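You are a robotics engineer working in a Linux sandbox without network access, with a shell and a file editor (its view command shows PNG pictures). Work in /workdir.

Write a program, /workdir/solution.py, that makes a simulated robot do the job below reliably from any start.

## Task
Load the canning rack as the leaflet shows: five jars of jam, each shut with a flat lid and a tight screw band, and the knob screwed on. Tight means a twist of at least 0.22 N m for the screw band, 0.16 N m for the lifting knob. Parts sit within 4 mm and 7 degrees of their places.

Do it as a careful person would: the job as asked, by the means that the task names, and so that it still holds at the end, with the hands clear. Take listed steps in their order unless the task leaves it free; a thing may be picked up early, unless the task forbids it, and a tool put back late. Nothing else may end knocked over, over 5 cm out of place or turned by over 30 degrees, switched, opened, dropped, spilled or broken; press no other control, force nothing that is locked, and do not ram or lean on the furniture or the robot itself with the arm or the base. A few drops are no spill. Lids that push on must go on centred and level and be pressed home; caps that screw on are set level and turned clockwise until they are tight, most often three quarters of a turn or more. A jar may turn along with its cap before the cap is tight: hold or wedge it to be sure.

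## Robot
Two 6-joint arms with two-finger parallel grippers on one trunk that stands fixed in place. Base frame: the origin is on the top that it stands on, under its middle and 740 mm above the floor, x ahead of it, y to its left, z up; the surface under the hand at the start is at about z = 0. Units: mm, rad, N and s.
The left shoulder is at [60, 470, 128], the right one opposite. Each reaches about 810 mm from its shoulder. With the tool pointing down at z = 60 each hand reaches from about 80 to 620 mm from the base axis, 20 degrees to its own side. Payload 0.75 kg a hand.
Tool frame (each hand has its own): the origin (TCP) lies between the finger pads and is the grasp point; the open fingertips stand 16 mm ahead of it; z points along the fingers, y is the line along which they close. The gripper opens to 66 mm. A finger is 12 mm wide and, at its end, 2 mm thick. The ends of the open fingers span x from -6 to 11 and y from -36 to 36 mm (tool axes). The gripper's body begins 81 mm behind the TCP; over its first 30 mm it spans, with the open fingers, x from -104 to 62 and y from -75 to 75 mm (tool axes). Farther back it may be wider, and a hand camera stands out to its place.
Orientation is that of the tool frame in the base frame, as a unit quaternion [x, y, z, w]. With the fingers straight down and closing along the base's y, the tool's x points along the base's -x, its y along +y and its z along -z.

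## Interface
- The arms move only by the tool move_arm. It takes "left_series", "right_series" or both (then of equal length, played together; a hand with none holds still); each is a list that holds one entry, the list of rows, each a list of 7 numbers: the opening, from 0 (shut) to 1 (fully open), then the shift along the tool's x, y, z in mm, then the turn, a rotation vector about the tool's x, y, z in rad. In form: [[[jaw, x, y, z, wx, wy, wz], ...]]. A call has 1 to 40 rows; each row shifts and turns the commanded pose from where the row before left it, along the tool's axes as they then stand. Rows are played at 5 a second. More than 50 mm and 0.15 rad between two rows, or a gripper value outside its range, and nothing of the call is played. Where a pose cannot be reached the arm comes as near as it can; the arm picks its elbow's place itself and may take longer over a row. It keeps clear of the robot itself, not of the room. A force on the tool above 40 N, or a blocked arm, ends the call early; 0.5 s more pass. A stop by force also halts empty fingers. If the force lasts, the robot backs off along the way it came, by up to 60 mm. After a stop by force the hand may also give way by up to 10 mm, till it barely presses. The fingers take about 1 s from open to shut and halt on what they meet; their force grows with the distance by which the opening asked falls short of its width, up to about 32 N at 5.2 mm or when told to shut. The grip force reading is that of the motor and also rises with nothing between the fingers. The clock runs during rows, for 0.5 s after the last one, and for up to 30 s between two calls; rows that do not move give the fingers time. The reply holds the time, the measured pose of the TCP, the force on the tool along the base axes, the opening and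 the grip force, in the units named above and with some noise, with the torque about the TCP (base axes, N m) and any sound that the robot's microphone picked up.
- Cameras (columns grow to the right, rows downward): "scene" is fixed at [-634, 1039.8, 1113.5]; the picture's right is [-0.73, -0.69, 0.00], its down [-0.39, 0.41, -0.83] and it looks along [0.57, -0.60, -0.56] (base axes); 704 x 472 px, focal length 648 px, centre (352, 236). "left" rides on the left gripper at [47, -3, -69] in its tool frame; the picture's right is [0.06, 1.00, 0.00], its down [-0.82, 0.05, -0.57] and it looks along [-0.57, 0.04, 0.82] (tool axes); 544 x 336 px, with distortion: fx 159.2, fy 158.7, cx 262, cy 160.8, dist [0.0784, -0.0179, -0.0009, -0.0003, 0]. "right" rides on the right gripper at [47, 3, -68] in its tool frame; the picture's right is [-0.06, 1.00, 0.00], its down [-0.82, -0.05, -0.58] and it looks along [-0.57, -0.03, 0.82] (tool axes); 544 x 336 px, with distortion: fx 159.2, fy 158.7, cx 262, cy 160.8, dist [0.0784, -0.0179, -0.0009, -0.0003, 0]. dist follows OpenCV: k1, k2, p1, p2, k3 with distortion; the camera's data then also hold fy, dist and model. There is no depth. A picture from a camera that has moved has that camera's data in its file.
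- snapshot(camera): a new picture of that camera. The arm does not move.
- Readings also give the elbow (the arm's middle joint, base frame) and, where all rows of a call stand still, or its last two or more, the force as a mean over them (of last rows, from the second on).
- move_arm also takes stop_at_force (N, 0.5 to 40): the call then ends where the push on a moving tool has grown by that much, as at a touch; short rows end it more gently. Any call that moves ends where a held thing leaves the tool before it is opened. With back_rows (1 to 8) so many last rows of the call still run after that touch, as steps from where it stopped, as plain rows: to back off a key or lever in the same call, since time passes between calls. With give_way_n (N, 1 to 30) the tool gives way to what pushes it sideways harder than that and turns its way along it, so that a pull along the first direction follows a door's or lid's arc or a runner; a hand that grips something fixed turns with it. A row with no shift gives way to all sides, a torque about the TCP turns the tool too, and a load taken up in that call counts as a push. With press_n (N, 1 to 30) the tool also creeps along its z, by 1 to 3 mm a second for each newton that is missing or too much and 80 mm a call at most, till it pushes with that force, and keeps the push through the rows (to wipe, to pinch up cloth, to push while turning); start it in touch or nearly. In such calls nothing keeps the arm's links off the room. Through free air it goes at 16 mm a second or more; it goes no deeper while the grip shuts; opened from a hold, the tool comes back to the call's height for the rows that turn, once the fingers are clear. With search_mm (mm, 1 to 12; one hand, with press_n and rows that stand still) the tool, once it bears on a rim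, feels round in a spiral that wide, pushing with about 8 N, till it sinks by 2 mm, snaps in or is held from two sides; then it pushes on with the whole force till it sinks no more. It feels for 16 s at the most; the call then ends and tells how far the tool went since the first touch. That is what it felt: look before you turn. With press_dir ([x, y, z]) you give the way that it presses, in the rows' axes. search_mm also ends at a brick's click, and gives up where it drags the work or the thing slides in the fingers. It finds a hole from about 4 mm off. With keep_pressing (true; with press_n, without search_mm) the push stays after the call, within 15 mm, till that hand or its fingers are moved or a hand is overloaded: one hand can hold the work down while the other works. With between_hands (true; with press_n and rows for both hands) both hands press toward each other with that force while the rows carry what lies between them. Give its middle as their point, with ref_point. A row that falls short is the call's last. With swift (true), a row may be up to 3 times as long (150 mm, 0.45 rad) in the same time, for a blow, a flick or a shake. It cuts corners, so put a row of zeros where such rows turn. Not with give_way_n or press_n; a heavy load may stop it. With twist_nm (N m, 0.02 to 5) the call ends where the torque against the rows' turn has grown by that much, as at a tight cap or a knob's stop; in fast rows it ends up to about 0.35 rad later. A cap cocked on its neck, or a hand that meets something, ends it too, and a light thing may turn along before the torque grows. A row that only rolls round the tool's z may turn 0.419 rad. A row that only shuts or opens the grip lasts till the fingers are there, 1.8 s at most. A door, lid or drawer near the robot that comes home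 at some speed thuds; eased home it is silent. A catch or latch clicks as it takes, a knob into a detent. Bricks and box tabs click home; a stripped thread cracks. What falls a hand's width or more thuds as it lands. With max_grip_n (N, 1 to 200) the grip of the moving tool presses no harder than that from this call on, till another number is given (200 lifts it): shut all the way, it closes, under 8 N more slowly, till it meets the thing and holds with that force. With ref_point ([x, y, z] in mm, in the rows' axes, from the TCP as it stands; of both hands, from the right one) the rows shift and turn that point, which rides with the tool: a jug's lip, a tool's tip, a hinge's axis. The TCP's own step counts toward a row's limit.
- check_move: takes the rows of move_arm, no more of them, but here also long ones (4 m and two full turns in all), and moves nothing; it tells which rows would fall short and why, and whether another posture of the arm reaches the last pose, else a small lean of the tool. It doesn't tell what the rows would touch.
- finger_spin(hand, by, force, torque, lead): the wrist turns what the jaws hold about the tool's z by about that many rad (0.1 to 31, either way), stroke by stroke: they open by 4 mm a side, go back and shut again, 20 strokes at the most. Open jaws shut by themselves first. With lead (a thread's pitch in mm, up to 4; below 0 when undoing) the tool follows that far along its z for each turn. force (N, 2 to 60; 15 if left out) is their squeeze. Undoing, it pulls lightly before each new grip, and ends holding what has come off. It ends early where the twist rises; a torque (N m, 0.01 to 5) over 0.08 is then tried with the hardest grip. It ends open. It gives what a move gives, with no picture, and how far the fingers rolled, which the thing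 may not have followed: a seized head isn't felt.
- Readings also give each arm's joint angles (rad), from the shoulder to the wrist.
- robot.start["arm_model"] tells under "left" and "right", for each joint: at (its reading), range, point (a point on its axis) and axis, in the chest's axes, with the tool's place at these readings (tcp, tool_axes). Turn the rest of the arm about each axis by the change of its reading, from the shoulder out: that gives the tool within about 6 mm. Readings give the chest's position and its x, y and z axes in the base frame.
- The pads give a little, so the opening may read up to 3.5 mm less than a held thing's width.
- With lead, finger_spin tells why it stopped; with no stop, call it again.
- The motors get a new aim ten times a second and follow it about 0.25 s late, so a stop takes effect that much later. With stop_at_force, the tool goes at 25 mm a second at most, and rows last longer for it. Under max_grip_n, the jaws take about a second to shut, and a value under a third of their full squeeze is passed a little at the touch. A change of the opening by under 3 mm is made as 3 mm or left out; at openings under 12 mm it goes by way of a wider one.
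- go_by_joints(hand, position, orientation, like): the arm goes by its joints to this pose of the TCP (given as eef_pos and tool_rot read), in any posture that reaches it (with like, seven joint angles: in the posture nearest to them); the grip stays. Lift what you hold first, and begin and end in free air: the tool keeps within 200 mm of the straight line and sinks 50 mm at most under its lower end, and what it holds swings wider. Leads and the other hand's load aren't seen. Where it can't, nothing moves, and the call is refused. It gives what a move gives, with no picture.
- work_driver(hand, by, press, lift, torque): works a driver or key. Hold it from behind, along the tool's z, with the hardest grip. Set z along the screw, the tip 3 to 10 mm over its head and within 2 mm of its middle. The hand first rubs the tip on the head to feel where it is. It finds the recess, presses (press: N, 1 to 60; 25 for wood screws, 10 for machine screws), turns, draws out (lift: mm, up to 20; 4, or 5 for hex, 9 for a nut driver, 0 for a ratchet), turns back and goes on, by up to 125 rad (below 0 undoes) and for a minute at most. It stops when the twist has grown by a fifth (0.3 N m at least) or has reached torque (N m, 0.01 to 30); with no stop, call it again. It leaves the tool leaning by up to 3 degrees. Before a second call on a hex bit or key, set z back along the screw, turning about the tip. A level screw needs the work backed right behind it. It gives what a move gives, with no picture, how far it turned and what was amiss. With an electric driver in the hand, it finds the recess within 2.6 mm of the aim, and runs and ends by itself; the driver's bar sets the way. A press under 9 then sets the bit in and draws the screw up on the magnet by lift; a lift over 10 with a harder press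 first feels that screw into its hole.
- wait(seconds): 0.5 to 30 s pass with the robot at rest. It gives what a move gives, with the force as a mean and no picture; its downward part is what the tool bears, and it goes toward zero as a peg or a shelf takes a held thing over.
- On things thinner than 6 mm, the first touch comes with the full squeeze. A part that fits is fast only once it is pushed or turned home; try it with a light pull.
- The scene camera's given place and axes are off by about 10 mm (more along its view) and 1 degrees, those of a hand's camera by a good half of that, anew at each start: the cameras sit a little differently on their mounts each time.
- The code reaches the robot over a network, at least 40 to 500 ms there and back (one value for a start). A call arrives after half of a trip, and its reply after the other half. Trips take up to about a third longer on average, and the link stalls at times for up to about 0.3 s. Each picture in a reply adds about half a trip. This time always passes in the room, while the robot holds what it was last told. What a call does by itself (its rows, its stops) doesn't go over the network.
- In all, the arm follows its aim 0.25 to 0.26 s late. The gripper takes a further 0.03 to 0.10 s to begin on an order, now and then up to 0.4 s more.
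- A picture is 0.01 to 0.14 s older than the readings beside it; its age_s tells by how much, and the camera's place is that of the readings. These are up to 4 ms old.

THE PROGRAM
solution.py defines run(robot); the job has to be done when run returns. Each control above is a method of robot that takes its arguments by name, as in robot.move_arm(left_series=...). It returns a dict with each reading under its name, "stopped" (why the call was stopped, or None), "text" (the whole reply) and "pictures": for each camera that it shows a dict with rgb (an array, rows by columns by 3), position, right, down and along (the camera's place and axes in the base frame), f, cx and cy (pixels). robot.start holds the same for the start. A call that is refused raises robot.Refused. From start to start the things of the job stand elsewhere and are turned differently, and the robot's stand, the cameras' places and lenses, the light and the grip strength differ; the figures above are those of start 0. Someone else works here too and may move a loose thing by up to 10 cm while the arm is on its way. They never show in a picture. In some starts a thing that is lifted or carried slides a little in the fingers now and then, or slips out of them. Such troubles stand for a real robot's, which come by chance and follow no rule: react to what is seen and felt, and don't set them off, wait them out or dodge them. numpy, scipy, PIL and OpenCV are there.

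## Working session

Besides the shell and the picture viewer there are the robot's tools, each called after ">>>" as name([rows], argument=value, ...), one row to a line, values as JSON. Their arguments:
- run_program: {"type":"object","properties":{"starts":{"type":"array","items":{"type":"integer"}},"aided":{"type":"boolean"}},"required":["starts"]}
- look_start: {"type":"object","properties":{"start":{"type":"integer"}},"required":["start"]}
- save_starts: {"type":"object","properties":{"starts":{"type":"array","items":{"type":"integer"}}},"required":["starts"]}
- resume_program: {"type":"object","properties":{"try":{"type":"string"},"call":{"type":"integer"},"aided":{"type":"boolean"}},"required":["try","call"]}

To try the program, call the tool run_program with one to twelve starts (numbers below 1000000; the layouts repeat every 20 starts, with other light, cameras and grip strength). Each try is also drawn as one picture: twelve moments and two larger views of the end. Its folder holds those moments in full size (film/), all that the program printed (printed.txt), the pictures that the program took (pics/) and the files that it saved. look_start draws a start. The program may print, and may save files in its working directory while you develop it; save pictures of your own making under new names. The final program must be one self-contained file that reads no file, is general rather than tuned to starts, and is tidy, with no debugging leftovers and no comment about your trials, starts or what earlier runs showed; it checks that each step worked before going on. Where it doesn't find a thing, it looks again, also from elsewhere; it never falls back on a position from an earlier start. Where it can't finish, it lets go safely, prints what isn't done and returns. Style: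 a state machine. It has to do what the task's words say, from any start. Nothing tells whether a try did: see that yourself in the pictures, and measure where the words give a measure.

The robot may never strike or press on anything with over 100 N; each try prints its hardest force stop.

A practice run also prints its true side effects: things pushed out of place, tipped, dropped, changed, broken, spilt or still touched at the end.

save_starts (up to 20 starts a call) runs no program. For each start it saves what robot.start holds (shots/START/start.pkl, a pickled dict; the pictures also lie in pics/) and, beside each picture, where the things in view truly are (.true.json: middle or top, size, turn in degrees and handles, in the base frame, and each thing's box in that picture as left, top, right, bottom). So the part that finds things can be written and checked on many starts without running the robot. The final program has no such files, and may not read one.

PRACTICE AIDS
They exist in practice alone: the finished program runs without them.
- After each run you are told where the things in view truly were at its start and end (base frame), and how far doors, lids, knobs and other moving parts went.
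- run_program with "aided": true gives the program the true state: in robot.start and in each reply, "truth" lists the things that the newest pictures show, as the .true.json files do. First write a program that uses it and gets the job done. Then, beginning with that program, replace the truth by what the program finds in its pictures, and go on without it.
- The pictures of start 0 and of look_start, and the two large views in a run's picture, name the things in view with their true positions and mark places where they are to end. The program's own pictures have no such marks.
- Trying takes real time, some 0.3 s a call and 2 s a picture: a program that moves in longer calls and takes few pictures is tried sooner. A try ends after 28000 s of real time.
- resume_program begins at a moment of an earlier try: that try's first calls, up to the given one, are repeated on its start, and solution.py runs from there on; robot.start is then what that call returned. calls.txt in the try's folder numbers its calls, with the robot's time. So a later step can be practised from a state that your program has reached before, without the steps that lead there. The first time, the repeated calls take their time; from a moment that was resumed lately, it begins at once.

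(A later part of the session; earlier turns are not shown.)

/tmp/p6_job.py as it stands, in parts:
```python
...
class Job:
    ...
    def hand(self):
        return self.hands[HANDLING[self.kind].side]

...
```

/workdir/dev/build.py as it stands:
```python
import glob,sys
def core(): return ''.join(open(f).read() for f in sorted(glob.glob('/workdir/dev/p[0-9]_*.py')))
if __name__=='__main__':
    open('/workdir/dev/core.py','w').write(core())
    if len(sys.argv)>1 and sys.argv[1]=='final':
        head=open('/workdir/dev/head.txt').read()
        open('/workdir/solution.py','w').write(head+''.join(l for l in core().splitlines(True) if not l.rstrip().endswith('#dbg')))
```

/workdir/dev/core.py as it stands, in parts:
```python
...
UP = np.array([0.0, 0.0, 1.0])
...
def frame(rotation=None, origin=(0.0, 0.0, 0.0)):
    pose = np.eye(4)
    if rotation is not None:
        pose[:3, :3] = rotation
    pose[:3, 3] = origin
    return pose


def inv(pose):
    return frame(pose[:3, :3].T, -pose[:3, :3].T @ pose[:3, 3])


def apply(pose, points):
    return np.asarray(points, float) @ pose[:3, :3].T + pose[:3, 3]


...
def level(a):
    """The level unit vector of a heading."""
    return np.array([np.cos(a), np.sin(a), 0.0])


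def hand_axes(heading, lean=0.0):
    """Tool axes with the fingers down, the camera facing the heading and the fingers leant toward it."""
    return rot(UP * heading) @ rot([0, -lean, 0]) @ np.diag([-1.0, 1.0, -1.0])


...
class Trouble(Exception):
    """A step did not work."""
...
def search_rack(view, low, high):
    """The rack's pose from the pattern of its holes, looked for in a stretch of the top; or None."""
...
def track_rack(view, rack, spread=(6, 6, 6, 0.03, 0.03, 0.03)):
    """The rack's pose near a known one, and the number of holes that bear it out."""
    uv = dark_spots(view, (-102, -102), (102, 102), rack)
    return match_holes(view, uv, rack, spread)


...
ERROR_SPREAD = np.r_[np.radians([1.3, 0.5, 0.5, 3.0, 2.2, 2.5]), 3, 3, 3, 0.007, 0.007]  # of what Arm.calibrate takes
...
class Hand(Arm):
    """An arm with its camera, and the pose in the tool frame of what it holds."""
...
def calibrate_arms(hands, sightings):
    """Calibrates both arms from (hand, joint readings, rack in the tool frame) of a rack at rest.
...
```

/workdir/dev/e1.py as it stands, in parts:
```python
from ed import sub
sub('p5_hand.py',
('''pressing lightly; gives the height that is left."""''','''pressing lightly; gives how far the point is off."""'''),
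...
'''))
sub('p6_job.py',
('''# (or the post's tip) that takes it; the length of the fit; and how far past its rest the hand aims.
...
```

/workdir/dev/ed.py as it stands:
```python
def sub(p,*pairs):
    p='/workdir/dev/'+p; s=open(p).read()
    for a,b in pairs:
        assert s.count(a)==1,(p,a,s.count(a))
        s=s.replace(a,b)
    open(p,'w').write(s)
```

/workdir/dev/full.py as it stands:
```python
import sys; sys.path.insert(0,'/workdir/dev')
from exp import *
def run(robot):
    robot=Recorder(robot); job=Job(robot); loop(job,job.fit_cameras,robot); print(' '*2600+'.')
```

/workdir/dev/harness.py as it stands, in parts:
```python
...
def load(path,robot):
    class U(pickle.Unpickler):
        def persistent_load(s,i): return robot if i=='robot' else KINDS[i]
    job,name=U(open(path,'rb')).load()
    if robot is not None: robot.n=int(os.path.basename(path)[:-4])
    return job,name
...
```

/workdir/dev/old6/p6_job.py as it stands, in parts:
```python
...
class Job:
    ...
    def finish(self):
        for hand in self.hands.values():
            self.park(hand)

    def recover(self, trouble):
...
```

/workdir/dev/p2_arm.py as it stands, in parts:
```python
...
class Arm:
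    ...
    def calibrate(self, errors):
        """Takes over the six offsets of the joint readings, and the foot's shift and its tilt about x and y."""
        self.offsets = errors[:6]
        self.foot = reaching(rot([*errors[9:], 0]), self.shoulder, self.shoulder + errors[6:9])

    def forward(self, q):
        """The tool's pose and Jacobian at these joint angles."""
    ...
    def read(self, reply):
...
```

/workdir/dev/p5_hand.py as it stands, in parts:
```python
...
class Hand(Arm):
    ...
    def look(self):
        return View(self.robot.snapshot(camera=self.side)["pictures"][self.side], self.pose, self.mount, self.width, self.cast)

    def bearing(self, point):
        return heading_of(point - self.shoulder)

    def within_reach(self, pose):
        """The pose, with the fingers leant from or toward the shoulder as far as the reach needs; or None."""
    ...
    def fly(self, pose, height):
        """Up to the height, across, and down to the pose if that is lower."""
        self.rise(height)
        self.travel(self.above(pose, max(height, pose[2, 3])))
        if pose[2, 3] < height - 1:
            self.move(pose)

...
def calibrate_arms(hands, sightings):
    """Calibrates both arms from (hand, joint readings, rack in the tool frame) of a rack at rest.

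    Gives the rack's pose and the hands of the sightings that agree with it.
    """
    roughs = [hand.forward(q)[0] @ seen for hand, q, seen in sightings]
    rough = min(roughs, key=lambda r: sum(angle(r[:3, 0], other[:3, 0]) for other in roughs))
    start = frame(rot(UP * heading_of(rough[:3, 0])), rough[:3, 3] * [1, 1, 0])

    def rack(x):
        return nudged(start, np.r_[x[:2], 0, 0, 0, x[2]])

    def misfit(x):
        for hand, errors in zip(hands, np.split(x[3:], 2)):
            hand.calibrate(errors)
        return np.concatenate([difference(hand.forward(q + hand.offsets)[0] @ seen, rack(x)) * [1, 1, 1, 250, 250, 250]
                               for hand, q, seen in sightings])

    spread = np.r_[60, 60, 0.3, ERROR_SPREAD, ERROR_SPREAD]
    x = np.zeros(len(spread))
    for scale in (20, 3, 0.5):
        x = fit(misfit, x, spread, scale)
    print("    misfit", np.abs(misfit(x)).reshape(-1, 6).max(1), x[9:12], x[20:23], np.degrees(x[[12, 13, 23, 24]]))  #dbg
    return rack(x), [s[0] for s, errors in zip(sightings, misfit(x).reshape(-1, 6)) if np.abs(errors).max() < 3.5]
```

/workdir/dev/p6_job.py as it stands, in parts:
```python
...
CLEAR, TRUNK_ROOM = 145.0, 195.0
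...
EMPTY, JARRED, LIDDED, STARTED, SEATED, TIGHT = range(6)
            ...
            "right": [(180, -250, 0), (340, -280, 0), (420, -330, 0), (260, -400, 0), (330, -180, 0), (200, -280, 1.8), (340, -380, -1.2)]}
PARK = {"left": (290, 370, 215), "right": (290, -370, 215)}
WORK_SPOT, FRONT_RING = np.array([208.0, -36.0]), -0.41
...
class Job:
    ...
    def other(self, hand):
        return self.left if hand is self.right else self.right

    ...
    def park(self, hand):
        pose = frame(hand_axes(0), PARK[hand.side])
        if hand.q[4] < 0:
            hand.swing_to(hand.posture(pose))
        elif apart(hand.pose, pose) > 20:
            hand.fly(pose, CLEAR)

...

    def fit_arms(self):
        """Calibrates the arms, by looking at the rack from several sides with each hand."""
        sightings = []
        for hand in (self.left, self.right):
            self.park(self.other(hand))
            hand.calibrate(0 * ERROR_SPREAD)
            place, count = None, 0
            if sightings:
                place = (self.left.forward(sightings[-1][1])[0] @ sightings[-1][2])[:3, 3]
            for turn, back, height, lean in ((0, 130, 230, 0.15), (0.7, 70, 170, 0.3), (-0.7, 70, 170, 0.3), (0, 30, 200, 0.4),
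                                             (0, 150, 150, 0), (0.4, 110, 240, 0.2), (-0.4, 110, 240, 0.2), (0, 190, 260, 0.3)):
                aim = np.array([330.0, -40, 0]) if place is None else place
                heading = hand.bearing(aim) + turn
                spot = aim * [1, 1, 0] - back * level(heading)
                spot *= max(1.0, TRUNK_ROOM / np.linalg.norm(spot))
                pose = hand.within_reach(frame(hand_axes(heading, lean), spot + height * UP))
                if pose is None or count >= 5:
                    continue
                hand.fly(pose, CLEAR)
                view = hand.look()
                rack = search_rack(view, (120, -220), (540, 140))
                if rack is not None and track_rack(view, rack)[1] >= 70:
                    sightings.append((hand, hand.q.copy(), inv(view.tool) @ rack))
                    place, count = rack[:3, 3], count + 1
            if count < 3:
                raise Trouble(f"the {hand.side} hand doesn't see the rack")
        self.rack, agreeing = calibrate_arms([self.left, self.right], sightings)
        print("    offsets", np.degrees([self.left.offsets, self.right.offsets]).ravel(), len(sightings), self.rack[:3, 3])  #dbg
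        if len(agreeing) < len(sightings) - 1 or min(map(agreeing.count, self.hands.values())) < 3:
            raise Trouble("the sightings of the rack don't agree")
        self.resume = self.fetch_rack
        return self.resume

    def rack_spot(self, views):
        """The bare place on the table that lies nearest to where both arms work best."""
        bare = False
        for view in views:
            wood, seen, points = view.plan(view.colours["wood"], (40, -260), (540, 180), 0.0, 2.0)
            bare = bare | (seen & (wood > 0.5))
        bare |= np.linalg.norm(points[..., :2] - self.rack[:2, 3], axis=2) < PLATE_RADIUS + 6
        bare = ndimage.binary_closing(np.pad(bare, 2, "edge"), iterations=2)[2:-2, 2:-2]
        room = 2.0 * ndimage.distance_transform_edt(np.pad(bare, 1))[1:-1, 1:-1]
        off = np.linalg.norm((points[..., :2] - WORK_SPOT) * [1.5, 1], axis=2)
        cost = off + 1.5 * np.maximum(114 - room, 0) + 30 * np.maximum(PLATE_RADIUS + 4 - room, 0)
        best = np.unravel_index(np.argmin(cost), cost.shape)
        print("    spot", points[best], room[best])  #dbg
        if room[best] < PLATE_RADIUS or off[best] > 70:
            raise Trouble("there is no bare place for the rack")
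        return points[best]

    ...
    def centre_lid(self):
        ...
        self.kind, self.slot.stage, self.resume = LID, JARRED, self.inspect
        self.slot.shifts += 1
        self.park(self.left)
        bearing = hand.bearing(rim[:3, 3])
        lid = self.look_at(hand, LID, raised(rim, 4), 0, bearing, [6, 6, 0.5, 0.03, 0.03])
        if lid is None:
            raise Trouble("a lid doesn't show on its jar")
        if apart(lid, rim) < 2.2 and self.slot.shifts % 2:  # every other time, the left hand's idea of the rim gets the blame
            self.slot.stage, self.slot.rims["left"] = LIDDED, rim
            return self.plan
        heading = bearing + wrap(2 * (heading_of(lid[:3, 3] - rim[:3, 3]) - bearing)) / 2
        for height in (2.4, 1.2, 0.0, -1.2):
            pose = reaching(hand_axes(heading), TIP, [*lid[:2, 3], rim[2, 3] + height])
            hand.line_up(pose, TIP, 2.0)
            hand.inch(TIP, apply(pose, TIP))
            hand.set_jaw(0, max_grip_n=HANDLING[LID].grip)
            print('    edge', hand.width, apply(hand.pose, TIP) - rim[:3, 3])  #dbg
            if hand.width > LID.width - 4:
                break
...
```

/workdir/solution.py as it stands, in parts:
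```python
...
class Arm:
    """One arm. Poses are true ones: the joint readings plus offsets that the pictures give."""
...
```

```bash
cd /workdir/dev && python3 - <<'EOF'
from ed import sub
sub('p6_job.py',
('''            hand.calibrate(0 * ERROR_SPREAD)
            place''','''            place'''),
('''            raise Trouble("the sightings of the rack don't agree")''','''            for hand in self.hands.values():
                hand.calibrate(0 * ERROR_SPREAD)
            raise Trouble("the sightings of the rack don't agree")'''),
('''            self.slot.stage, self.slot.rims["left"] = LIDDED, rim
            return self.plan
''','''            self.slot.rims["left"] = rim
            return self.inspect
'''))
EOF
python3 build.py; cat > movetest.py <<'EOF'
from harness import *
import types,io,contextlib
Z=pickle.load(open('/workdir/dev/sights.pkl','rb'))
def trial(d,move=None,frm=5):
    st,M,F,V=Z[d]; robot=types.SimpleNamespace(start=st); H={s:Hand(robot,s) for s in ('left','right')}; F=F[-10:]
    S=[(H[s],q,M[s]@seen) for s,q,seen in F]
    if move is not None: S=[(h,q,seen@move if i>=frm else seen) for i,(h,q,seen) in enumerate(S)]
    with contextlib.redirect_stdout(io.StringIO()): rack,ag=calibrate_arms(list(H.values()),S)
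    ok=not(len(ag)<len(S)-1 or min(map(ag.count,H.values()))<3)
    mean={s:np.mean([apply(H[s].forward(q+H[s].offsets)[0]@M[s]@seen,72*UP) for t,q,seen in V if t==s],0) for s in H}
    return ok,len(ag),np.linalg.norm(mean['left']-mean['right'])
if __name__=='__main__':
    print([ '%d/%.1f'%trial(d)[1:] for d in Z])
    r=np.random.default_rng(0); D=list(Z)
    for frm in (5,4,6):
      for size in (10,20,30,50,90):
        R=[trial(D[r.integers(len(D))],frame(origin=size*level(r.uniform(0,7))),frm) for _ in range(8)]
        print(frm,size,'accepted',[round(float(g),1) for ok,n,g in R if ok],flush=True)
EOF
time python3 movetest.py; cd ..; grep -h -E "^    misfit" runs/0[2-5]*_start*/printed.txt | python3 -c "
import sys,numpy as np
L=[np.array(l.split('[')[1].split(']')[0].split(),float) for l in sys.stdin if ']' in l]
for a in L:
    if a.max()>3.5: print(a.round(1))"; grep -h "RACK MOVED" runs/0[2-5]*_start*/printed.txt
```

```text
['10/1.0', '10/0.4', '10/0.6', '10/0.6', '10/0.8', '10/0.8', '10/0.8', '10/0.7', '10/0.4', '10/1.0', '10/1.0', '10/0.9', '10/0.6', '10/0.2', '10/0.8', '10/0.3', '10/0.9', '10/0.3']
5 10 accepted [9.6, 9.0, 9.9, 9.7, 9.0, 9.1, 10.5, 10.0]
5 20 accepted [19.1, 19.3, 20.2, 18.7, 18.5, 19.9, 19.6, 19.5]
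5 30 accepted [27.5, 28.8, 29.4, 29.7, 29.1, 29.1, 27.9, 29.2]
5 50 accepted [46.8, 47.9, 48.6, 50.1]
5 90 accepted []
4 10 accepted [10.1, 9.5, 10.5, 10.1, 10.4, 8.9, 9.9, 9.4]
4 20 accepted [18.9, 18.7, 19.3, 19.2, 17.7, 19.8, 19.0, 19.1]
4 30 accepted [30.0, 29.8, 30.4, 29.4, 29.3, 30.0]
4 50 accepted [50.4, 49.8]
4 90 accepted []
6 10 accepted [10.5, 9.0, 10.5, 9.7, 10.1, 10.0, 9.2, 9.4]
6 20 accepted [19.4, 20.2, 19.2, 20.0, 19.8, 19.2, 18.8, 20.2]
6 30 accepted [29.4, 28.1, 29.1, 29.4, 28.7, 30.1, 29.3]
6 50 accepted [47.3, 45.3, 49.8]
6 90 accepted []
[70.5  0.5  0.9  0.6  0.5  0.4  1.2  0.9  0.5  0.7]
[67.2  0.3  0.7  0.3  0.2  0.2  0.8  0.9  0.2  0.3]
[81.9 82.9  0.5  0.6  0.5  0.2  0.6  0.2  0.4  0.3]
[ 0.3  1.2  0.8  0.2  0.6  0.2  0.5  0.5  0.5 66.9]
[84.2  4.6  0.4  1.   0.8  0.3  0.4  0.5  0.2  0.2]
[94.1  0.4  1.   0.3  0.5  0.4  1.2  1.2  0.3  0.5]
[ 8.8  9.2  8.   8.3 85.9 58.9 60.4 62.1 62.4 57.6]
[74.2 74.  73.7 74.   3.7  0.4  0.9  0.5  0.4  0.3]
[3.  3.6 1.7 3.  2.8 0.8 1.4 1.3 1.3 1. ]
    RACK MOVED [-1.43 -5.83  0.    0.    0.   -0.  ]
    RACK MOVED [-1.58  0.63  0.    0.    0.   -0.15]
    RACK MOVED [-3.71 -6.23  0.    0.    0.    0.  ]
    RACK MOVED [-3.    8.79  0.    0.    0.   -0.12]
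    RACK MOVED [-0.9  -1.3  -1.58 -0.01 -0.    0.1 ]
    RACK MOVED [-62.68  10.02   0.     0.     0.    -0.  ]
    RACK MOVED [-82.34  28.52   0.     0.     0.    -0.24]
    RACK MOVED [-59.13 -41.95   0.     0.     0.    -0.  ]
    RACK MOVED [-88.97 -12.23  -0.     0.     0.     0.01]
    RACK MOVED [ 0.9  -3.76  0.68 -0.    0.   -0.49]
    RACK MOVED [ 4.18 11.86 -0.    0.    0.    0.12]
    RACK MOVED [-2.39 -7.5   0.    0.    0.   -0.01]
real	1m15.308s
user	1m15.251s
sys	0m0.120s
```

```bash
cd /workdir/dev && python3 - <<'EOF'
from ed import sub
s=open('p6_job.py').read()
i=s.index('    def fit_arms(self):'); j=s.index('    def rack_spot(')
s=s[:i]+'''    def fit_arms(self):
        """Calibrates the arms, by looking at the rack from several sides with each hand.

        The right hand looks before and after the left one, so that it shows if the rack was moved in between.
        """
        hands, sightings, aim = [self.left, self.right], [], np.array([330.0, -40, 0])
        sights = {hand: iter(SIGHTS) for hand in hands}
        for hand, least, enough in ((self.right, 1, 1), (self.left, 3, 5), (self.right, 2, 4)):
            self.park(self.other(hand))
            count = 0
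            for turn, back, height, lean in sights[hand]:
                heading = hand.bearing(aim) + turn
                spot = aim - back * level(heading)
                spot *= max(1.0, TRUNK_ROOM / np.linalg.norm(spot))
                pose = hand.within_reach(frame(hand_axes(heading, lean), spot + height * UP))
                if pose is None:
                    continue
                hand.fly(pose, CLEAR)
                view = hand.look()
                rack = search_rack(view, (120, -220), (540, 140))
                if rack is not None and track_rack(view, rack)[1] >= 70:
                    sightings.append((hand, hand.q.copy(), inv(view.tool) @ rack))
                    aim, count = rack[:3, 3] * [1, 1, 0], count + 1
                if count == enough:
                    break
            if count < least:
                raise Trouble(f"the {hand.side} hand doesn't see the rack")
        self.rack, agree = calibrate_arms(hands, sightings)
        print("    offsets", np.degrees([self.left.offsets, self.right.offsets]).ravel(), len(sightings), self.rack[:3, 3])  #dbg
        if not agree[0] or agree.sum() < max(7, len(sightings) - 1):
            for hand in hands:
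                hand.calibrate(0 * ERROR_SPREAD)
            raise Trouble("the sightings of the rack don't agree")
        self.resume = self.fetch_rack
        return self.resume

'''+s[j:]
open('p6_job.py','w').write(s)
sub('p6_job.py',('''PARK = {''','''# From where a hand looks at the rack: its turn from the arm's bearing, its distance, its height and its lean.
SIGHTS = [(0, 130, 230, 0.15), (0.7, 70, 170, 0.3), (-0.7, 70, 170, 0.3), (0, 30, 200, 0.4), (0, 150, 150, 0),
          (0.4, 110, 240, 0.2), (-0.4, 110, 240, 0.2), (0, 80, 200, 0.2), (-0.3, 110, 160, 0.2)]
PARK = {'''))
sub('p5_hand.py',
('''    Gives the rack's pose and the hands of the sightings that agree with it.''','''    Gives the rack's pose, and for each sighting whether it agrees with that.'''),
('''    return rack(x), [s[0] for s, errors in zip(sightings, misfit(x).reshape(-1, 6)) if np.abs(errors).max() < 3.5]''',
 '''    return rack(x), np.abs(misfit(x)).reshape(-1, 6).max(1) < 3.5'''))
EOF
python3 build.py; sed -i 's/S=\[(H\[s\],q,M\[s\]@seen) for s,q,seen in F\]/F=F[5:6]+F[:5]+F[6:]; S=[(H[s],q,M[s]@seen) for s,q,seen in F]/; s/ok=not(.*$/ok=ag[0] and ag.sum()>=9; ag=ag[ag]/; s/for frm in (5,4,6)/for frm in (1,2,5,6,7,9)/; s/(10,20,30,50,90)/(5,10,30,70)/; s/range(8)/range(6)/' movetest.py; time python3 movetest.py
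```

```text
['10/1.0', '10/0.4', '10/0.6', '10/0.6', '10/0.8', '10/0.8', '10/0.8', '10/0.7', '10/0.4', '10/1.0', '10/1.0', '10/0.9', '10/0.6', '10/0.2', '10/0.8', '10/0.3', '10/0.9', '10/0.3']
1 5 accepted []
1 10 accepted []
1 30 accepted []
1 70 accepted []
2 5 accepted [0.9, 0.6]
2 10 accepted []
2 30 accepted []
2 70 accepted []
5 5 accepted [4.7]
5 10 accepted []
5 30 accepted []
5 70 accepted []
6 5 accepted []
6 10 accepted []
6 30 accepted []
6 70 accepted []
7 5 accepted []
7 10 accepted []
7 30 accepted []
7 70 accepted []
9 5 accepted [1.0, 0.3, 0.8, 0.6, 0.6, 0.7]
9 10 accepted [0.6, 0.9, 0.3, 0.8, 1.1, 1.0]
9 30 accepted [0.2, 0.3, 0.8, 0.8, 0.8, 1.0]
9 70 accepted [0.5, 0.5, 0.9, 0.8, 0.6, 0.2]
real	1m27.195s
user	1m27.320s
sys	0m0.040s
```

```bash
cd /workdir && sed -i 's/agree.sum() < max(7, len(sightings) - 1)/agree.sum() < max(6, len(sightings) - 1)/' dev/p6_job.py && python3 dev/build.py && python3 dev/dry.py 0 40 | tail -3 && cp dev/full.py solution.py
```

```text
40 of 40 58 s
```

>>> run_program(starts=[284,285,286,287,288,289,290,291,292,293,294,295])

```text
start 284: the program ran to its end; ended at 1735 s after 973 calls; force stops 0; side effects: none; picture: runs/057_start284/film.png
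truly, at the start (base frame, mm): canning rack middle [338.0, -25.0, 50.0], turned -84.0 degrees; canning jar middle [186.0, -191.0, 39.0], turned 78.0 degrees; flat lid middle [240.0, 156.0, 19.0], turned 92.0 degrees; canning jar middle [323.0, -209.0, 41.0], turned 86.0 degrees; flat lid middle [324.0, 159.0, 19.0], turned 92.0 degrees; canning jar middle [409.0, -215.0, 41.0], turned 86.0 degrees; flat lid middle [408.0, 162.0, 19.0], turned 92.0 degrees; canning jar middle [258.0, -348.0, 38.0], turned 12.0 degrees; flat lid middle [237.0, 238.0, 19.0], turned 92.0 degrees; canning jar middle [355.0, -313.0, 41.0], turned 136.0 degrees; flat lid middle [321.0, 241.0, 19.0], turned 92.0 degrees; screw band middle [234.0, 320.0, 16.0], turned 92.0 degrees; screw band middle [318.0, 323.0, 16.0], turned 92.0 degrees; screw band middle [406.0, 282.0, 16.0], turned 123.0 degrees; screw band middle [225.0, 447.0, 14.0], turned -83.0 degrees; screw band middle [318.0, 451.0, 14.0], turned -28.0 degrees
truly, at the end (base frame, mm): canning rack middle [199.0, -43.0, 50.0], turned -122.0 degrees; canning jar middle [253.0, 1.0, 39.0], turned -58.0 degrees; flat lid middle [252.0, 1.0, 72.0], turned -61.0 degrees; canning jar middle [173.0, 23.0, 39.0], turned 50.0 degrees; flat lid middle [183.0, -109.0, 72.0], turned -99.0 degrees; canning jar middle [258.0, -78.0, 39.0], turned 11.0 degrees; flat lid middle [173.0, 23.0, 72.0], turned -59.0 degrees; canning jar middle [183.0, -109.0, 39.0], turned -74.0 degrees; flat lid middle [257.0, -78.0, 72.0], turned -56.0 degrees; canning jar middle [129.0, -47.0, 39.0], turned 31.0 degrees; flat lid middle [130.0, -47.0, 72.0], turned -89.0 degrees; screw band middle [183.0, -109.0, 69.0], turned -118.0 degrees; screw band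 middle [258.0, -78.0, 69.0], turned 139.0 degrees; screw band middle [129.0, -47.0, 69.0], turned -139.0 degrees; screw band middle [253.0, 1.0, 69.0], turned 23.0 degrees; screw band middle [173.0, 23.0, 69.0], turned 37.0 degrees
                                                                                                                                                                                                                                                                                                                                                                                                                                                                                                                                                                                                                                                                                                                                                                                                                                                                                                                                                                                                                                                                                                                                                                                                                                                                                                                                                                                                                                                                                                                                                                                                                                                                                                                                                                                                                                                                                                                                                                                                                                                                                                                                                                                                                                                       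                                                                                                                                                                                                                                                                                                                                           .

start 285: the program ran to its end; ended at 1359 s after 804 calls; force stops 0; side effects: none; picture: runs/057_start285/film.png
truly, at the start (base frame, mm): canning rack middle [366.0, -64.0, 50.0], turned -92.0 degrees; canning jar middle [255.0, -227.0, 41.0], turned 40.0 degrees; flat lid middle [291.0, 107.0, 19.0], turned 90.0 degrees; canning jar middle [365.0, -247.0, 41.0], turned 93.0 degrees; flat lid middle [375.0, 107.0, 19.0], turned 90.0 degrees; canning jar middle [477.0, -254.0, 41.0], turned 134.0 degrees; flat lid middle [459.0, 107.0, 19.0], turned 90.0 degrees; canning jar middle [229.0, -376.0, 37.0], turned -144.0 degrees; flat lid middle [291.0, 189.0, 19.0], turned 90.0 degrees; canning jar middle [357.0, -361.0, 41.0], turned -107.0 degrees; flat lid middle [375.0, 189.0, 19.0], turned 90.0 degrees; screw band middle [275.0, 284.0, 16.0], turned -150.0 degrees; screw band middle [375.0, 271.0, 16.0], turned 90.0 degrees; screw band middle [473.0, 205.0, 16.0], turned 57.0 degrees; screw band middle [513.0, 314.0, 13.0], turned 52.0 degrees; screw band middle [380.0, 384.0, 16.0], turned -97.0 degrees
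truly, at the end (base frame, mm): canning rack middle [207.0, -43.0, 50.0], turned -115.0 degrees; canning jar middle [255.0, 7.0, 39.0], turned -79.0 degrees; flat lid middle [175.0, 17.0, 72.0], turned -49.0 degrees; canning jar middle [175.0, 17.0, 39.0], turned 48.0 degrees; flat lid middle [255.0, 6.0, 72.0], turned -60.0 degrees; canning jar middle [138.0, -55.0, 39.0], turned 7.0 degrees; flat lid middle [137.0, -55.0, 72.0], turned -83.0 degrees; canning jar middle [270.0, -72.0, 39.0], turned 36.0 degrees; flat lid middle [199.0, -112.0, 72.0], turned -91.0 degrees; canning jar middle [199.0, -111.0, 39.0], turned 179.0 degrees; flat lid middle [270.0, -73.0, 72.0], turned -67.0 degrees; screw band middle [199.0, -111.0, 69.0], turned -73.0 degrees; screw band middle [270.0, -72.0, 69.0], turned -171.0 degrees; screw band middle [138.0, -55.0, 69.0], turned 166.0 degrees; screw band middle [175.0, 17.0, 69.0], turned 116.0 degrees; screw band middle [255.0, 7.0, 69.0], turned 49.0 degrees
                                                                                                                                                                                                                                                                                                                                                                                                                                                                                                                                                                                                                                                                                                                                                                                                                                                                                                                                                                                                                                                                                                                                                                                                                                                                                                                                                                                                                                         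                                                                                                                                                                                                                                                                                                                                                                                                                                                                                                                                                                                                                                                                                                                                                                                                                                                                                                                                                                                                                                                                                                                                                         .

start 286: the program ran to its end; ended at 1708 s after 896 calls; force stops 0; side effects: none; picture: runs/057_start286/film.png
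truly, at the start (base frame, mm): canning rack middle [375.0, -65.0, 50.0], turned -90.0 degrees; canning jar middle [292.0, -241.0, 41.0], turned 78.0 degrees; flat lid middle [286.0, 103.0, 19.0], turned 91.0 degrees; canning jar middle [376.0, -259.0, 41.0], turned 78.0 degrees; flat lid middle [370.0, 104.0, 19.0], turned 91.0 degrees; canning jar middle [461.0, -276.0, 41.0], turned 78.0 degrees; flat lid middle [454.0, 105.0, 19.0], turned 91.0 degrees; canning jar middle [275.0, -325.0, 41.0], turned 78.0 degrees; flat lid middle [285.0, 185.0, 19.0], turned 91.0 degrees; canning jar middle [359.0, -343.0, 41.0], turned 78.0 degrees; flat lid middle [369.0, 186.0, 19.0], turned 91.0 degrees; screw band middle [285.0, 267.0, 16.0], turned 91.0 degrees; screw band middle [459.0, 180.0, 16.0], turned 157.0 degrees; screw band middle [443.0, 263.0, 16.0], turned 11.0 degrees; screw band middle [312.0, 339.0, 16.0], turned 4.0 degrees; screw band middle [396.0, 364.0, 16.0], turned -24.0 degrees
truly, at the end (base frame, mm): canning rack middle [208.0, -56.0, 50.0], turned -121.0 degrees; canning jar middle [182.0, 7.0, 39.0], turned 44.0 degrees; flat lid middle [268.0, -92.0, 72.0], turned -53.0 degrees; canning jar middle [268.0, -92.0, 39.0], turned 6.0 degrees; flat lid middle [139.0, -62.0, 72.0], turned -80.0 degrees; canning jar middle [194.0, -124.0, 39.0], turned -6.0 degrees; flat lid middle [181.0, 7.0, 72.0], turned -66.0 degrees; canning jar middle [260.0, -12.0, 39.0], turned -9.0 degrees; flat lid middle [194.0, -124.0, 72.0], turned -45.0 degrees; canning jar middle [138.0, -62.0, 39.0], turned -72.0 degrees; screw band middle [194.0, -124.0, 69.0], turned -112.0 degrees; screw band middle [138.0, -62.0, 69.0], turned -105.0 degrees; screw band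 middle [268.0, -92.0, 69.0], turned 109.0 degrees; screw band middle [260.0, -12.0, 69.0], turned 88.0 degrees; screw band middle [182.0, 7.0, 69.0], turned 94.0 degrees; lifting knob middle [208.0, -56.0, 105.0], turned -72.0 degrees
                                                                                                                                                                                                                                                                                                                                                                                                                                                                                                                                                                                                                                                                                                                                                                                                                                                                                                                                                                                                                                                                                                                                                                                                                                                                                                                                                                                                                                                                                                                                                                                                                                                                                                                                                                                                                                                                                                                                                                                                                                                                                                                                                                                                                                                    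                                                                                                                                                                                                                                                                                                                                              .

start 287: the program ran to its end; ended at 1584 s after 789 calls; force stops 0; side effects: none; picture: runs/057_start287/film.png
truly, at the start (base frame, mm): canning rack middle [325.0, -65.0, 50.0], turned -90.0 degrees; canning jar middle [233.0, -224.0, 41.0], turned 124.0 degrees; flat lid middle [238.0, 107.0, 19.0], turned 88.0 degrees; canning jar middle [336.0, -242.0, 41.0], turned 92.0 degrees; flat lid middle [322.0, 104.0, 19.0], turned 88.0 degrees; canning jar middle [446.0, -219.0, 41.0], turned 176.0 degrees; flat lid middle [406.0, 100.0, 19.0], turned 88.0 degrees; canning jar middle [200.0, -365.0, 38.0], turned -142.0 degrees; flat lid middle [242.0, 189.0, 19.0], turned 88.0 degrees; canning jar middle [384.0, -366.0, 41.0], turned 69.0 degrees; flat lid middle [326.0, 186.0, 19.0], turned 88.0 degrees; screw band middle [245.0, 271.0, 16.0], turned 88.0 degrees; screw band middle [329.0, 268.0, 16.0], turned 88.0 degrees; screw band middle [413.0, 279.0, 16.0], turned -151.0 degrees; screw band middle [218.0, 395.0, 12.0], turned -47.0 degrees; screw band middle [337.0, 390.0, 15.0], turned 128.0 degrees
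truly, at the end (base frame, mm): canning rack middle [206.0, -51.0, 50.0], turned -135.0 degrees; canning jar middle [269.0, -18.0, 39.0], turned -15.0 degrees; flat lid middle [177.0, -111.0, 72.0], turned -57.0 degrees; canning jar middle [196.0, 16.0, 39.0], turned 34.0 degrees; flat lid middle [138.0, -39.0, 72.0], turned -92.0 degrees; canning jar middle [256.0, -98.0, 39.0], turned 74.0 degrees; flat lid middle [196.0, 16.0, 72.0], turned -92.0 degrees; canning jar middle [138.0, -39.0, 39.0], turned -119.0 degrees; flat lid middle [256.0, -99.0, 72.0], turned -79.0 degrees; canning jar middle [176.0, -112.0, 39.0], turned -24.0 degrees; flat lid middle [269.0, -18.0, 72.0], turned -83.0 degrees; screw band middle [176.0, -112.0, 69.0], turned -166.0 degrees; screw band middle [256.0, -98.0, 69.0], turned 170.0 degrees; screw band middle [269.0, -18.0, 69.0], turned -51.0 degrees; screw band middle [196.0, 16.0, 69.0], turned 62.0 degrees; screw band middle [138.0, -39.0, 69.0], turned 177.0 degrees
                                                                                                                                                                                                                                                                                                                                                                                                                                                                                                                                                                                                                                                                                                                                                                                                                                                                                                                                                                                                                                                                                                                                                                                                                                                                                                                                                                                                                                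                                                                                                                                                                                                                                                                                                                                                                                                                                                                                                                                                                                                                                                                                                                                                                                                                                                                                                                                                                                                                                                                                                                                                                  .

start 288: the program ran to its end; ended at 974 s after 520 calls; force stops 0; side effects: none; picture: runs/057_start288/film.png
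truly, at the start (base frame, mm): canning rack middle [356.0, -71.0, 50.0], turned -86.0 degrees; canning jar middle [261.0, -253.0, 41.0], turned 7.0 degrees; flat lid middle [291.0, 107.0, 19.0], turned 90.0 degrees; canning jar middle [383.0, -268.0, 41.0], turned 85.0 degrees; flat lid middle [375.0, 107.0, 19.0], turned 90.0 degrees; canning jar middle [473.0, -258.0, 41.0], turned -25.0 degrees; flat lid middle [459.0, 107.0, 19.0], turned 90.0 degrees; canning jar middle [246.0, -397.0, 39.0], turned 164.0 degrees; flat lid middle [291.0, 189.0, 19.0], turned 90.0 degrees; canning jar middle [376.0, -353.0, 41.0], turned 85.0 degrees; flat lid middle [375.0, 189.0, 19.0], turned 90.0 degrees; screw band middle [291.0, 271.0, 16.0], turned 90.0 degrees; screw band middle [394.0, 285.0, 16.0], turned 60.0 degrees; screw band middle [508.0, 291.0, 14.0], turned -131.0 degrees; screw band middle [303.0, 397.0, 14.0], turned -7.0 degrees; screw band middle [400.0, 399.0, 14.0], turned -83.0 degrees
truly, at the end (base frame, mm): canning rack middle [204.0, -33.0, 50.0], turned -114.0 degrees; canning jar middle [251.0, 20.0, 39.0], turned 25.0 degrees; flat lid middle [268.0, -61.0, 72.0], turned 80.0 degrees; canning jar middle [170.0, 28.0, 39.0], turned 165.0 degrees; flat lid middle [136.0, -46.0, 72.0], turned 58.0 degrees; canning jar middle [269.0, -61.0, 39.0], turned 91.0 degrees; flat lid middle [250.0, 19.0, 72.0], turned 77.0 degrees; canning jar middle [198.0, -101.0, 39.0], turned 145.0 degrees; flat lid middle [198.0, -101.0, 72.0], turned 86.0 degrees; canning jar middle [136.0, -47.0, 39.0], turned 134.0 degrees; flat lid middle [231.0, -24.0, 21.0], turned 147.0 degrees; screw band middle [291.0, 271.0, 16.0], turned 90.0 degrees; screw band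 middle [394.0, 285.0, 16.0], turned 60.0 degrees; screw band middle [508.0, 291.0, 14.0], turned -131.0 degrees; screw band middle [303.0, 397.0, 14.0], turned -7.0 degrees; screw band middle [400.0, 399.0, 14.0], turned -83.0 degrees
                                                                                                                                                                                                                                                                                                                                                                                                                                                                                                                                                                                                                                                                                                                                                                                                                                                                                                                                                                                                                                                                                                                                                                                                                                                                                                                                                                                                                                                                                                                                                                                                                                                                                                                                                                                                                                                                                                                                                                                                                                                                                                                                                                                                                                                    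                                                                                                                                                                                                                                                                                                                                              .

start 289: the program ran to its end; ended at 1375 s after 792 calls; force stops 0; side effects: none; picture: runs/057_start289/film.png
truly, at the start (base frame, mm): canning rack middle [369.0, -68.0, 50.0], turned -95.0 degrees; canning jar middle [295.0, -250.0, 41.0], turned 90.0 degrees; flat lid middle [286.0, 101.0, 19.0], turned 89.0 degrees; canning jar middle [381.0, -250.0, 41.0], turned 90.0 degrees; flat lid middle [370.0, 99.0, 19.0], turned 89.0 degrees; canning jar middle [471.0, -278.0, 41.0], turned 61.0 degrees; flat lid middle [454.0, 98.0, 19.0], turned 89.0 degrees; canning jar middle [295.0, -336.0, 41.0], turned 90.0 degrees; flat lid middle [288.0, 183.0, 19.0], turned 89.0 degrees; canning jar middle [378.0, -369.0, 41.0], turned 32.0 degrees; flat lid middle [372.0, 181.0, 19.0], turned 89.0 degrees; screw band middle [289.0, 292.0, 16.0], turned 167.0 degrees; screw band middle [374.0, 263.0, 16.0], turned 89.0 degrees; screw band middle [482.0, 281.0, 16.0], turned -173.0 degrees; screw band middle [237.0, 399.0, 12.0], turned -10.0 degrees; screw band middle [482.0, 369.0, 14.0], turned -48.0 degrees
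truly, at the end (base frame, mm): canning rack middle [204.0, -44.0, 50.0], turned -117.0 degrees; canning jar middle [252.0, 6.0, 39.0], turned -13.0 degrees; flat lid middle [136.0, -54.0, 72.0], turned -46.0 degrees; canning jar middle [173.0, 16.0, 39.0], turned 25.0 degrees; flat lid middle [252.0, 6.0, 72.0], turned -60.0 degrees; canning jar middle [136.0, -54.0, 39.0], turned -32.0 degrees; flat lid middle [173.0, 16.0, 72.0], turned -74.0 degrees; canning jar middle [267.0, -75.0, 39.0], turned 51.0 degrees; flat lid middle [194.0, -111.0, 72.0], turned -48.0 degrees; canning jar middle [194.0, -111.0, 39.0], turned -37.0 degrees; flat lid middle [267.0, -75.0, 72.0], turned -65.0 degrees; screw band middle [194.0, -111.0, 69.0], turned -113.0 degrees; screw band middle [267.0, -75.0, 69.0], turned 178.0 degrees; screw band middle [136.0, -54.0, 69.0], turned -76.0 degrees; screw band middle [173.0, 16.0, 69.0], turned 81.0 degrees; screw band middle [252.0, 6.0, 69.0], turned 50.0 degrees
                                                                                                                                                                                                                                                                                                                                                                                                                                                                                                                                                                                                                                                                                                                                                                                                                                                                                                                                                                                                                                                                                                                                                                                                                                                                                                                                                                                                                                        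                                                                                                                                                                                                                                                                                                                                                                                                                                                                                                                                                                                                                                                                                                                                                                                                                                                                                                                                                                                                                                                                                                                                                          .

start 290: the program ran to its end; ended at 1369 s after 818 calls; force stops 0; side effects: none; picture: runs/057_start290/film.png
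truly, at the start (base frame, mm): canning rack middle [394.0, -55.0, 50.0], turned -90.0 degrees; canning jar middle [274.0, -243.0, 41.0], turned 90.0 degrees; flat lid middle [286.0, 109.0, 19.0], turned 88.0 degrees; canning jar middle [360.0, -243.0, 41.0], turned 90.0 degrees; flat lid middle [370.0, 106.0, 19.0], turned 88.0 degrees; canning jar middle [446.0, -242.0, 41.0], turned 90.0 degrees; flat lid middle [454.0, 103.0, 19.0], turned 88.0 degrees; canning jar middle [242.0, -346.0, 41.0], turned 140.0 degrees; flat lid middle [289.0, 191.0, 19.0], turned 88.0 degrees; canning jar middle [397.0, -329.0, 41.0], turned -122.0 degrees; flat lid middle [373.0, 188.0, 19.0], turned 88.0 degrees; screw band middle [292.0, 273.0, 16.0], turned 88.0 degrees; screw band middle [413.0, 267.0, 16.0], turned 29.0 degrees; screw band middle [510.0, 212.0, 13.0], turned -56.0 degrees; screw band middle [280.0, 365.0, 16.0], turned -82.0 degrees; screw band middle [442.0, 392.0, 15.0], turned 14.0 degrees
truly, at the end (base frame, mm): canning rack middle [211.0, -44.0, 50.0], turned -116.0 degrees; canning jar middle [259.0, 5.0, 39.0], turned -2.0 degrees; flat lid middle [202.0, -112.0, 72.0], turned -39.0 degrees; canning jar middle [178.0, 17.0, 39.0], turned 63.0 degrees; flat lid middle [273.0, -74.0, 72.0], turned -62.0 degrees; canning jar middle [273.0, -74.0, 39.0], turned 16.0 degrees; flat lid middle [178.0, 17.0, 72.0], turned -68.0 degrees; canning jar middle [202.0, -112.0, 39.0], turned -5.0 degrees; flat lid middle [142.0, -56.0, 72.0], turned -79.0 degrees; canning jar middle [142.0, -56.0, 39.0], turned 151.0 degrees; flat lid middle [260.0, 5.0, 72.0], turned -53.0 degrees; screw band middle [202.0, -112.0, 69.0], turned -151.0 degrees; screw band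 middle [273.0, -74.0, 69.0], turned 77.0 degrees; screw band middle [259.0, 5.0, 69.0], turned 68.0 degrees; screw band middle [142.0, -56.0, 69.0], turned 8.0 degrees; screw band middle [178.0, 17.0, 69.0], turned 105.0 degrees
                                                                                                                                                                                                                                                                                                                                                                                                                                                                                                                                                                                                                                                                                                                                                                                                                                                                                                                                                                                                                                                                                                                                                                                                                                                                                                                                                                                                                                                                                                                                                                                                                                                                                                                                                                                                                                                                                                                                                                                                                                                                                                                                                                                                                                                          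                                                                                                                                                                                                                                                                                                                                        .

start 291: the program ran to its end; ended at 1394 s after 768 calls; force stops 0; side effects: none; picture: runs/057_start291/film.png
truly, at the start (base frame, mm): canning rack middle [256.0, -8.0, 50.0], turned -176.0 degrees; canning jar middle [224.0, -229.0, 41.0], turned 98.0 degrees; flat lid middle [241.0, 157.0, 19.0], turned 90.0 degrees; canning jar middle [309.0, -216.0, 41.0], turned 98.0 degrees; flat lid middle [325.0, 157.0, 19.0], turned 90.0 degrees; canning jar middle [415.0, -242.0, 41.0], turned 44.0 degrees; flat lid middle [409.0, 157.0, 19.0], turned 90.0 degrees; canning jar middle [203.0, -331.0, 41.0], turned 158.0 degrees; flat lid middle [241.0, 239.0, 19.0], turned 90.0 degrees; canning jar middle [333.0, -353.0, 39.0], turned -73.0 degrees; flat lid middle [325.0, 239.0, 19.0], turned 90.0 degrees; screw band middle [241.0, 321.0, 16.0], turned 90.0 degrees; screw band middle [325.0, 321.0, 16.0], turned 90.0 degrees; screw band middle [429.0, 357.0, 16.0], turned -105.0 degrees; screw band middle [241.0, 403.0, 16.0], turned 90.0 degrees; screw band middle [325.0, 403.0, 16.0], turned 90.0 degrees
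truly, at the end (base frame, mm): canning rack middle [211.0, -46.0, 50.0], turned 173.0 degrees; canning jar middle [259.0, 4.0, 39.0], turned -9.0 degrees; flat lid middle [143.0, -58.0, 72.0], turned -65.0 degrees; canning jar middle [176.0, 16.0, 39.0], turned 54.0 degrees; flat lid middle [203.0, -115.0, 72.0], turned -48.0 degrees; canning jar middle [274.0, -74.0, 39.0], turned -38.0 degrees; flat lid middle [176.0, 16.0, 72.0], turned -60.0 degrees; canning jar middle [143.0, -59.0, 39.0], turned 23.0 degrees; flat lid middle [258.0, 4.0, 72.0], turned -57.0 degrees; canning jar middle [203.0, -114.0, 39.0], turned -148.0 degrees; flat lid middle [274.0, -74.0, 72.0], turned -82.0 degrees; screw band middle [203.0, -114.0, 69.0], turned -115.0 degrees; screw band middle [274.0, -74.0, 69.0], turned 148.0 degrees; screw band middle [259.0, 4.0, 69.0], turned 14.0 degrees; screw band middle [143.0, -59.0, 69.0], turned 164.0 degrees; screw band middle [176.0, 16.0, 69.0], turned 173.0 degrees
                                                                                                                                                                                                                                                                                                                                                                                                                                                                                                                                                                                                                                                                                                                                                                                                                                                                                                                                                                                                                                                                                                                                                                                                                                                                                                                                                                                                                                        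                                                                                                                                                                                                                                                                                                                                                                                                                                                                                                                                                                                                                                                                                                                                                                                                                                                                                                                                                                                                                                                                                                                                                          .

start 292: the program ran to its end; ended at 1398 s after 812 calls; force stops 0; side effects: none; picture: runs/057_start292/film.png
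truly, at the start (base frame, mm): canning rack middle [330.0, -71.0, 50.0], turned -101.0 degrees; canning jar middle [230.0, -257.0, 41.0], turned 86.0 degrees; flat lid middle [248.0, 113.0, 19.0], turned 88.0 degrees; canning jar middle [316.0, -264.0, 41.0], turned 86.0 degrees; flat lid middle [332.0, 111.0, 19.0], turned 88.0 degrees; canning jar middle [402.0, -270.0, 41.0], turned 86.0 degrees; flat lid middle [416.0, 108.0, 19.0], turned 88.0 degrees; canning jar middle [187.0, -367.0, 41.0], turned -28.0 degrees; flat lid middle [251.0, 195.0, 19.0], turned 88.0 degrees; canning jar middle [300.0, -388.0, 41.0], turned -146.0 degrees; flat lid middle [335.0, 193.0, 19.0], turned 88.0 degrees; screw band middle [253.0, 277.0, 16.0], turned 88.0 degrees; screw band middle [337.0, 275.0, 16.0], turned 88.0 degrees; screw band middle [433.0, 226.0, 16.0], turned 74.0 degrees; screw band middle [256.0, 359.0, 16.0], turned 88.0 degrees; screw band middle [455.0, 355.0, 16.0], turned -144.0 degrees
truly, at the end (base frame, mm): canning rack middle [202.0, -50.0, 50.0], turned -119.0 degrees; canning jar middle [252.0, -2.0, 39.0], turned -18.0 degrees; flat lid middle [133.0, -59.0, 72.0], turned -65.0 degrees; canning jar middle [172.0, 14.0, 39.0], turned 50.0 degrees; flat lid middle [252.0, -2.0, 72.0], turned -69.0 degrees; canning jar middle [262.0, -84.0, 39.0], turned 11.0 degrees; flat lid middle [172.0, 14.0, 72.0], turned -63.0 degrees; canning jar middle [134.0, -59.0, 39.0], turned -7.0 degrees; flat lid middle [190.0, -117.0, 72.0], turned -44.0 degrees; canning jar middle [190.0, -118.0, 39.0], turned 146.0 degrees; flat lid middle [263.0, -83.0, 72.0], turned -63.0 degrees; screw band middle [190.0, -118.0, 69.0], turned -146.0 degrees; screw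 band middle [262.0, -84.0, 69.0], turned 174.0 degrees; screw band middle [134.0, -59.0, 69.0], turned 154.0 degrees; screw band middle [252.0, -2.0, 69.0], turned 175.0 degrees; screw band middle [172.0, 14.0, 69.0], turned -27.0 degrees
                                                                                                                                                                                                                                                                                                                                                                                                                                                                                                                                                                                                                                                                                                                                                                                                                                                                                                                                                                                                                                                                                                                                                                                                                                                                                                                                                                                                                                                                                                                                                                                                                                                                                                                                                                                                                                                                                                                                                                                                                                                                                                                                                                                                                                                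                                                                                                                                                                                                                                                                                                                                                  .

start 293: the program ran to its end; ended at 1466 s after 840 calls; force stops 0; side effects: none; picture: runs/057_start293/film.png
truly, at the start (base frame, mm): canning rack middle [383.0, -65.0, 50.0], turned -93.0 degrees; canning jar middle [292.0, -276.0, 41.0], turned -146.0 degrees; flat lid middle [295.0, 103.0, 19.0], turned 95.0 degrees; canning jar middle [393.0, -266.0, 41.0], turned 81.0 degrees; flat lid middle [378.0, 110.0, 19.0], turned 95.0 degrees; canning jar middle [478.0, -279.0, 41.0], turned 81.0 degrees; flat lid middle [462.0, 116.0, 19.0], turned 95.0 degrees; canning jar middle [243.0, -384.0, 38.0], turned 46.0 degrees; flat lid middle [288.0, 184.0, 19.0], turned 95.0 degrees; canning jar middle [380.0, -351.0, 41.0], turned 81.0 degrees; flat lid middle [372.0, 191.0, 19.0], turned 95.0 degrees; screw band middle [474.0, 197.0, 16.0], turned -50.0 degrees; screw band middle [310.0, 272.0, 16.0], turned 168.0 degrees; screw band middle [473.0, 297.0, 16.0], turned -120.0 degrees; screw band middle [282.0, 377.0, 16.0], turned -171.0 degrees; screw band middle [435.0, 404.0, 14.0], turned 140.0 degrees
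truly, at the end (base frame, mm): canning rack middle [203.0, -54.0, 50.0], turned -120.0 degrees; canning jar middle [254.0, -8.0, 39.0], turned 101.0 degrees; flat lid middle [134.0, -61.0, 72.0], turned -72.0 degrees; canning jar middle [174.0, 8.0, 39.0], turned -102.0 degrees; flat lid middle [254.0, -8.0, 72.0], turned -63.0 degrees; canning jar middle [190.0, -121.0, 39.0], turned 2.0 degrees; flat lid middle [174.0, 8.0, 72.0], turned -78.0 degrees; canning jar middle [264.0, -88.0, 39.0], turned -4.0 degrees; flat lid middle [191.0, -121.0, 72.0], turned -47.0 degrees; canning jar middle [134.0, -61.0, 39.0], turned -11.0 degrees; flat lid middle [264.0, -87.0, 72.0], turned -68.0 degrees; screw band middle [174.0, 8.0, 69.0], turned 56.0 degrees; screw band middle [264.0, -88.0, 69.0], turned -91.0 degrees; screw band middle [254.0, -8.0, 69.0], turned -15.0 degrees; screw band middle [190.0, -121.0, 69.0], turned -65.0 degrees; screw band middle [134.0, -61.0, 69.0], turned -140.0 degrees
                                                                                                                                                                                                                                                                                                                                                                                                                                                                                                                                                                                                                                                                                                                                                                                                                                                                                                                                                                                                                                                                                                                                                                                                                                                                                                                                                                                                                                       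                                                                                                                                                                                                                                                                                                                                                                                                                                                                                                                                                                                                                                                                                                                                                                                                                                                                                                                                                                                                                                                                                                                                                           .

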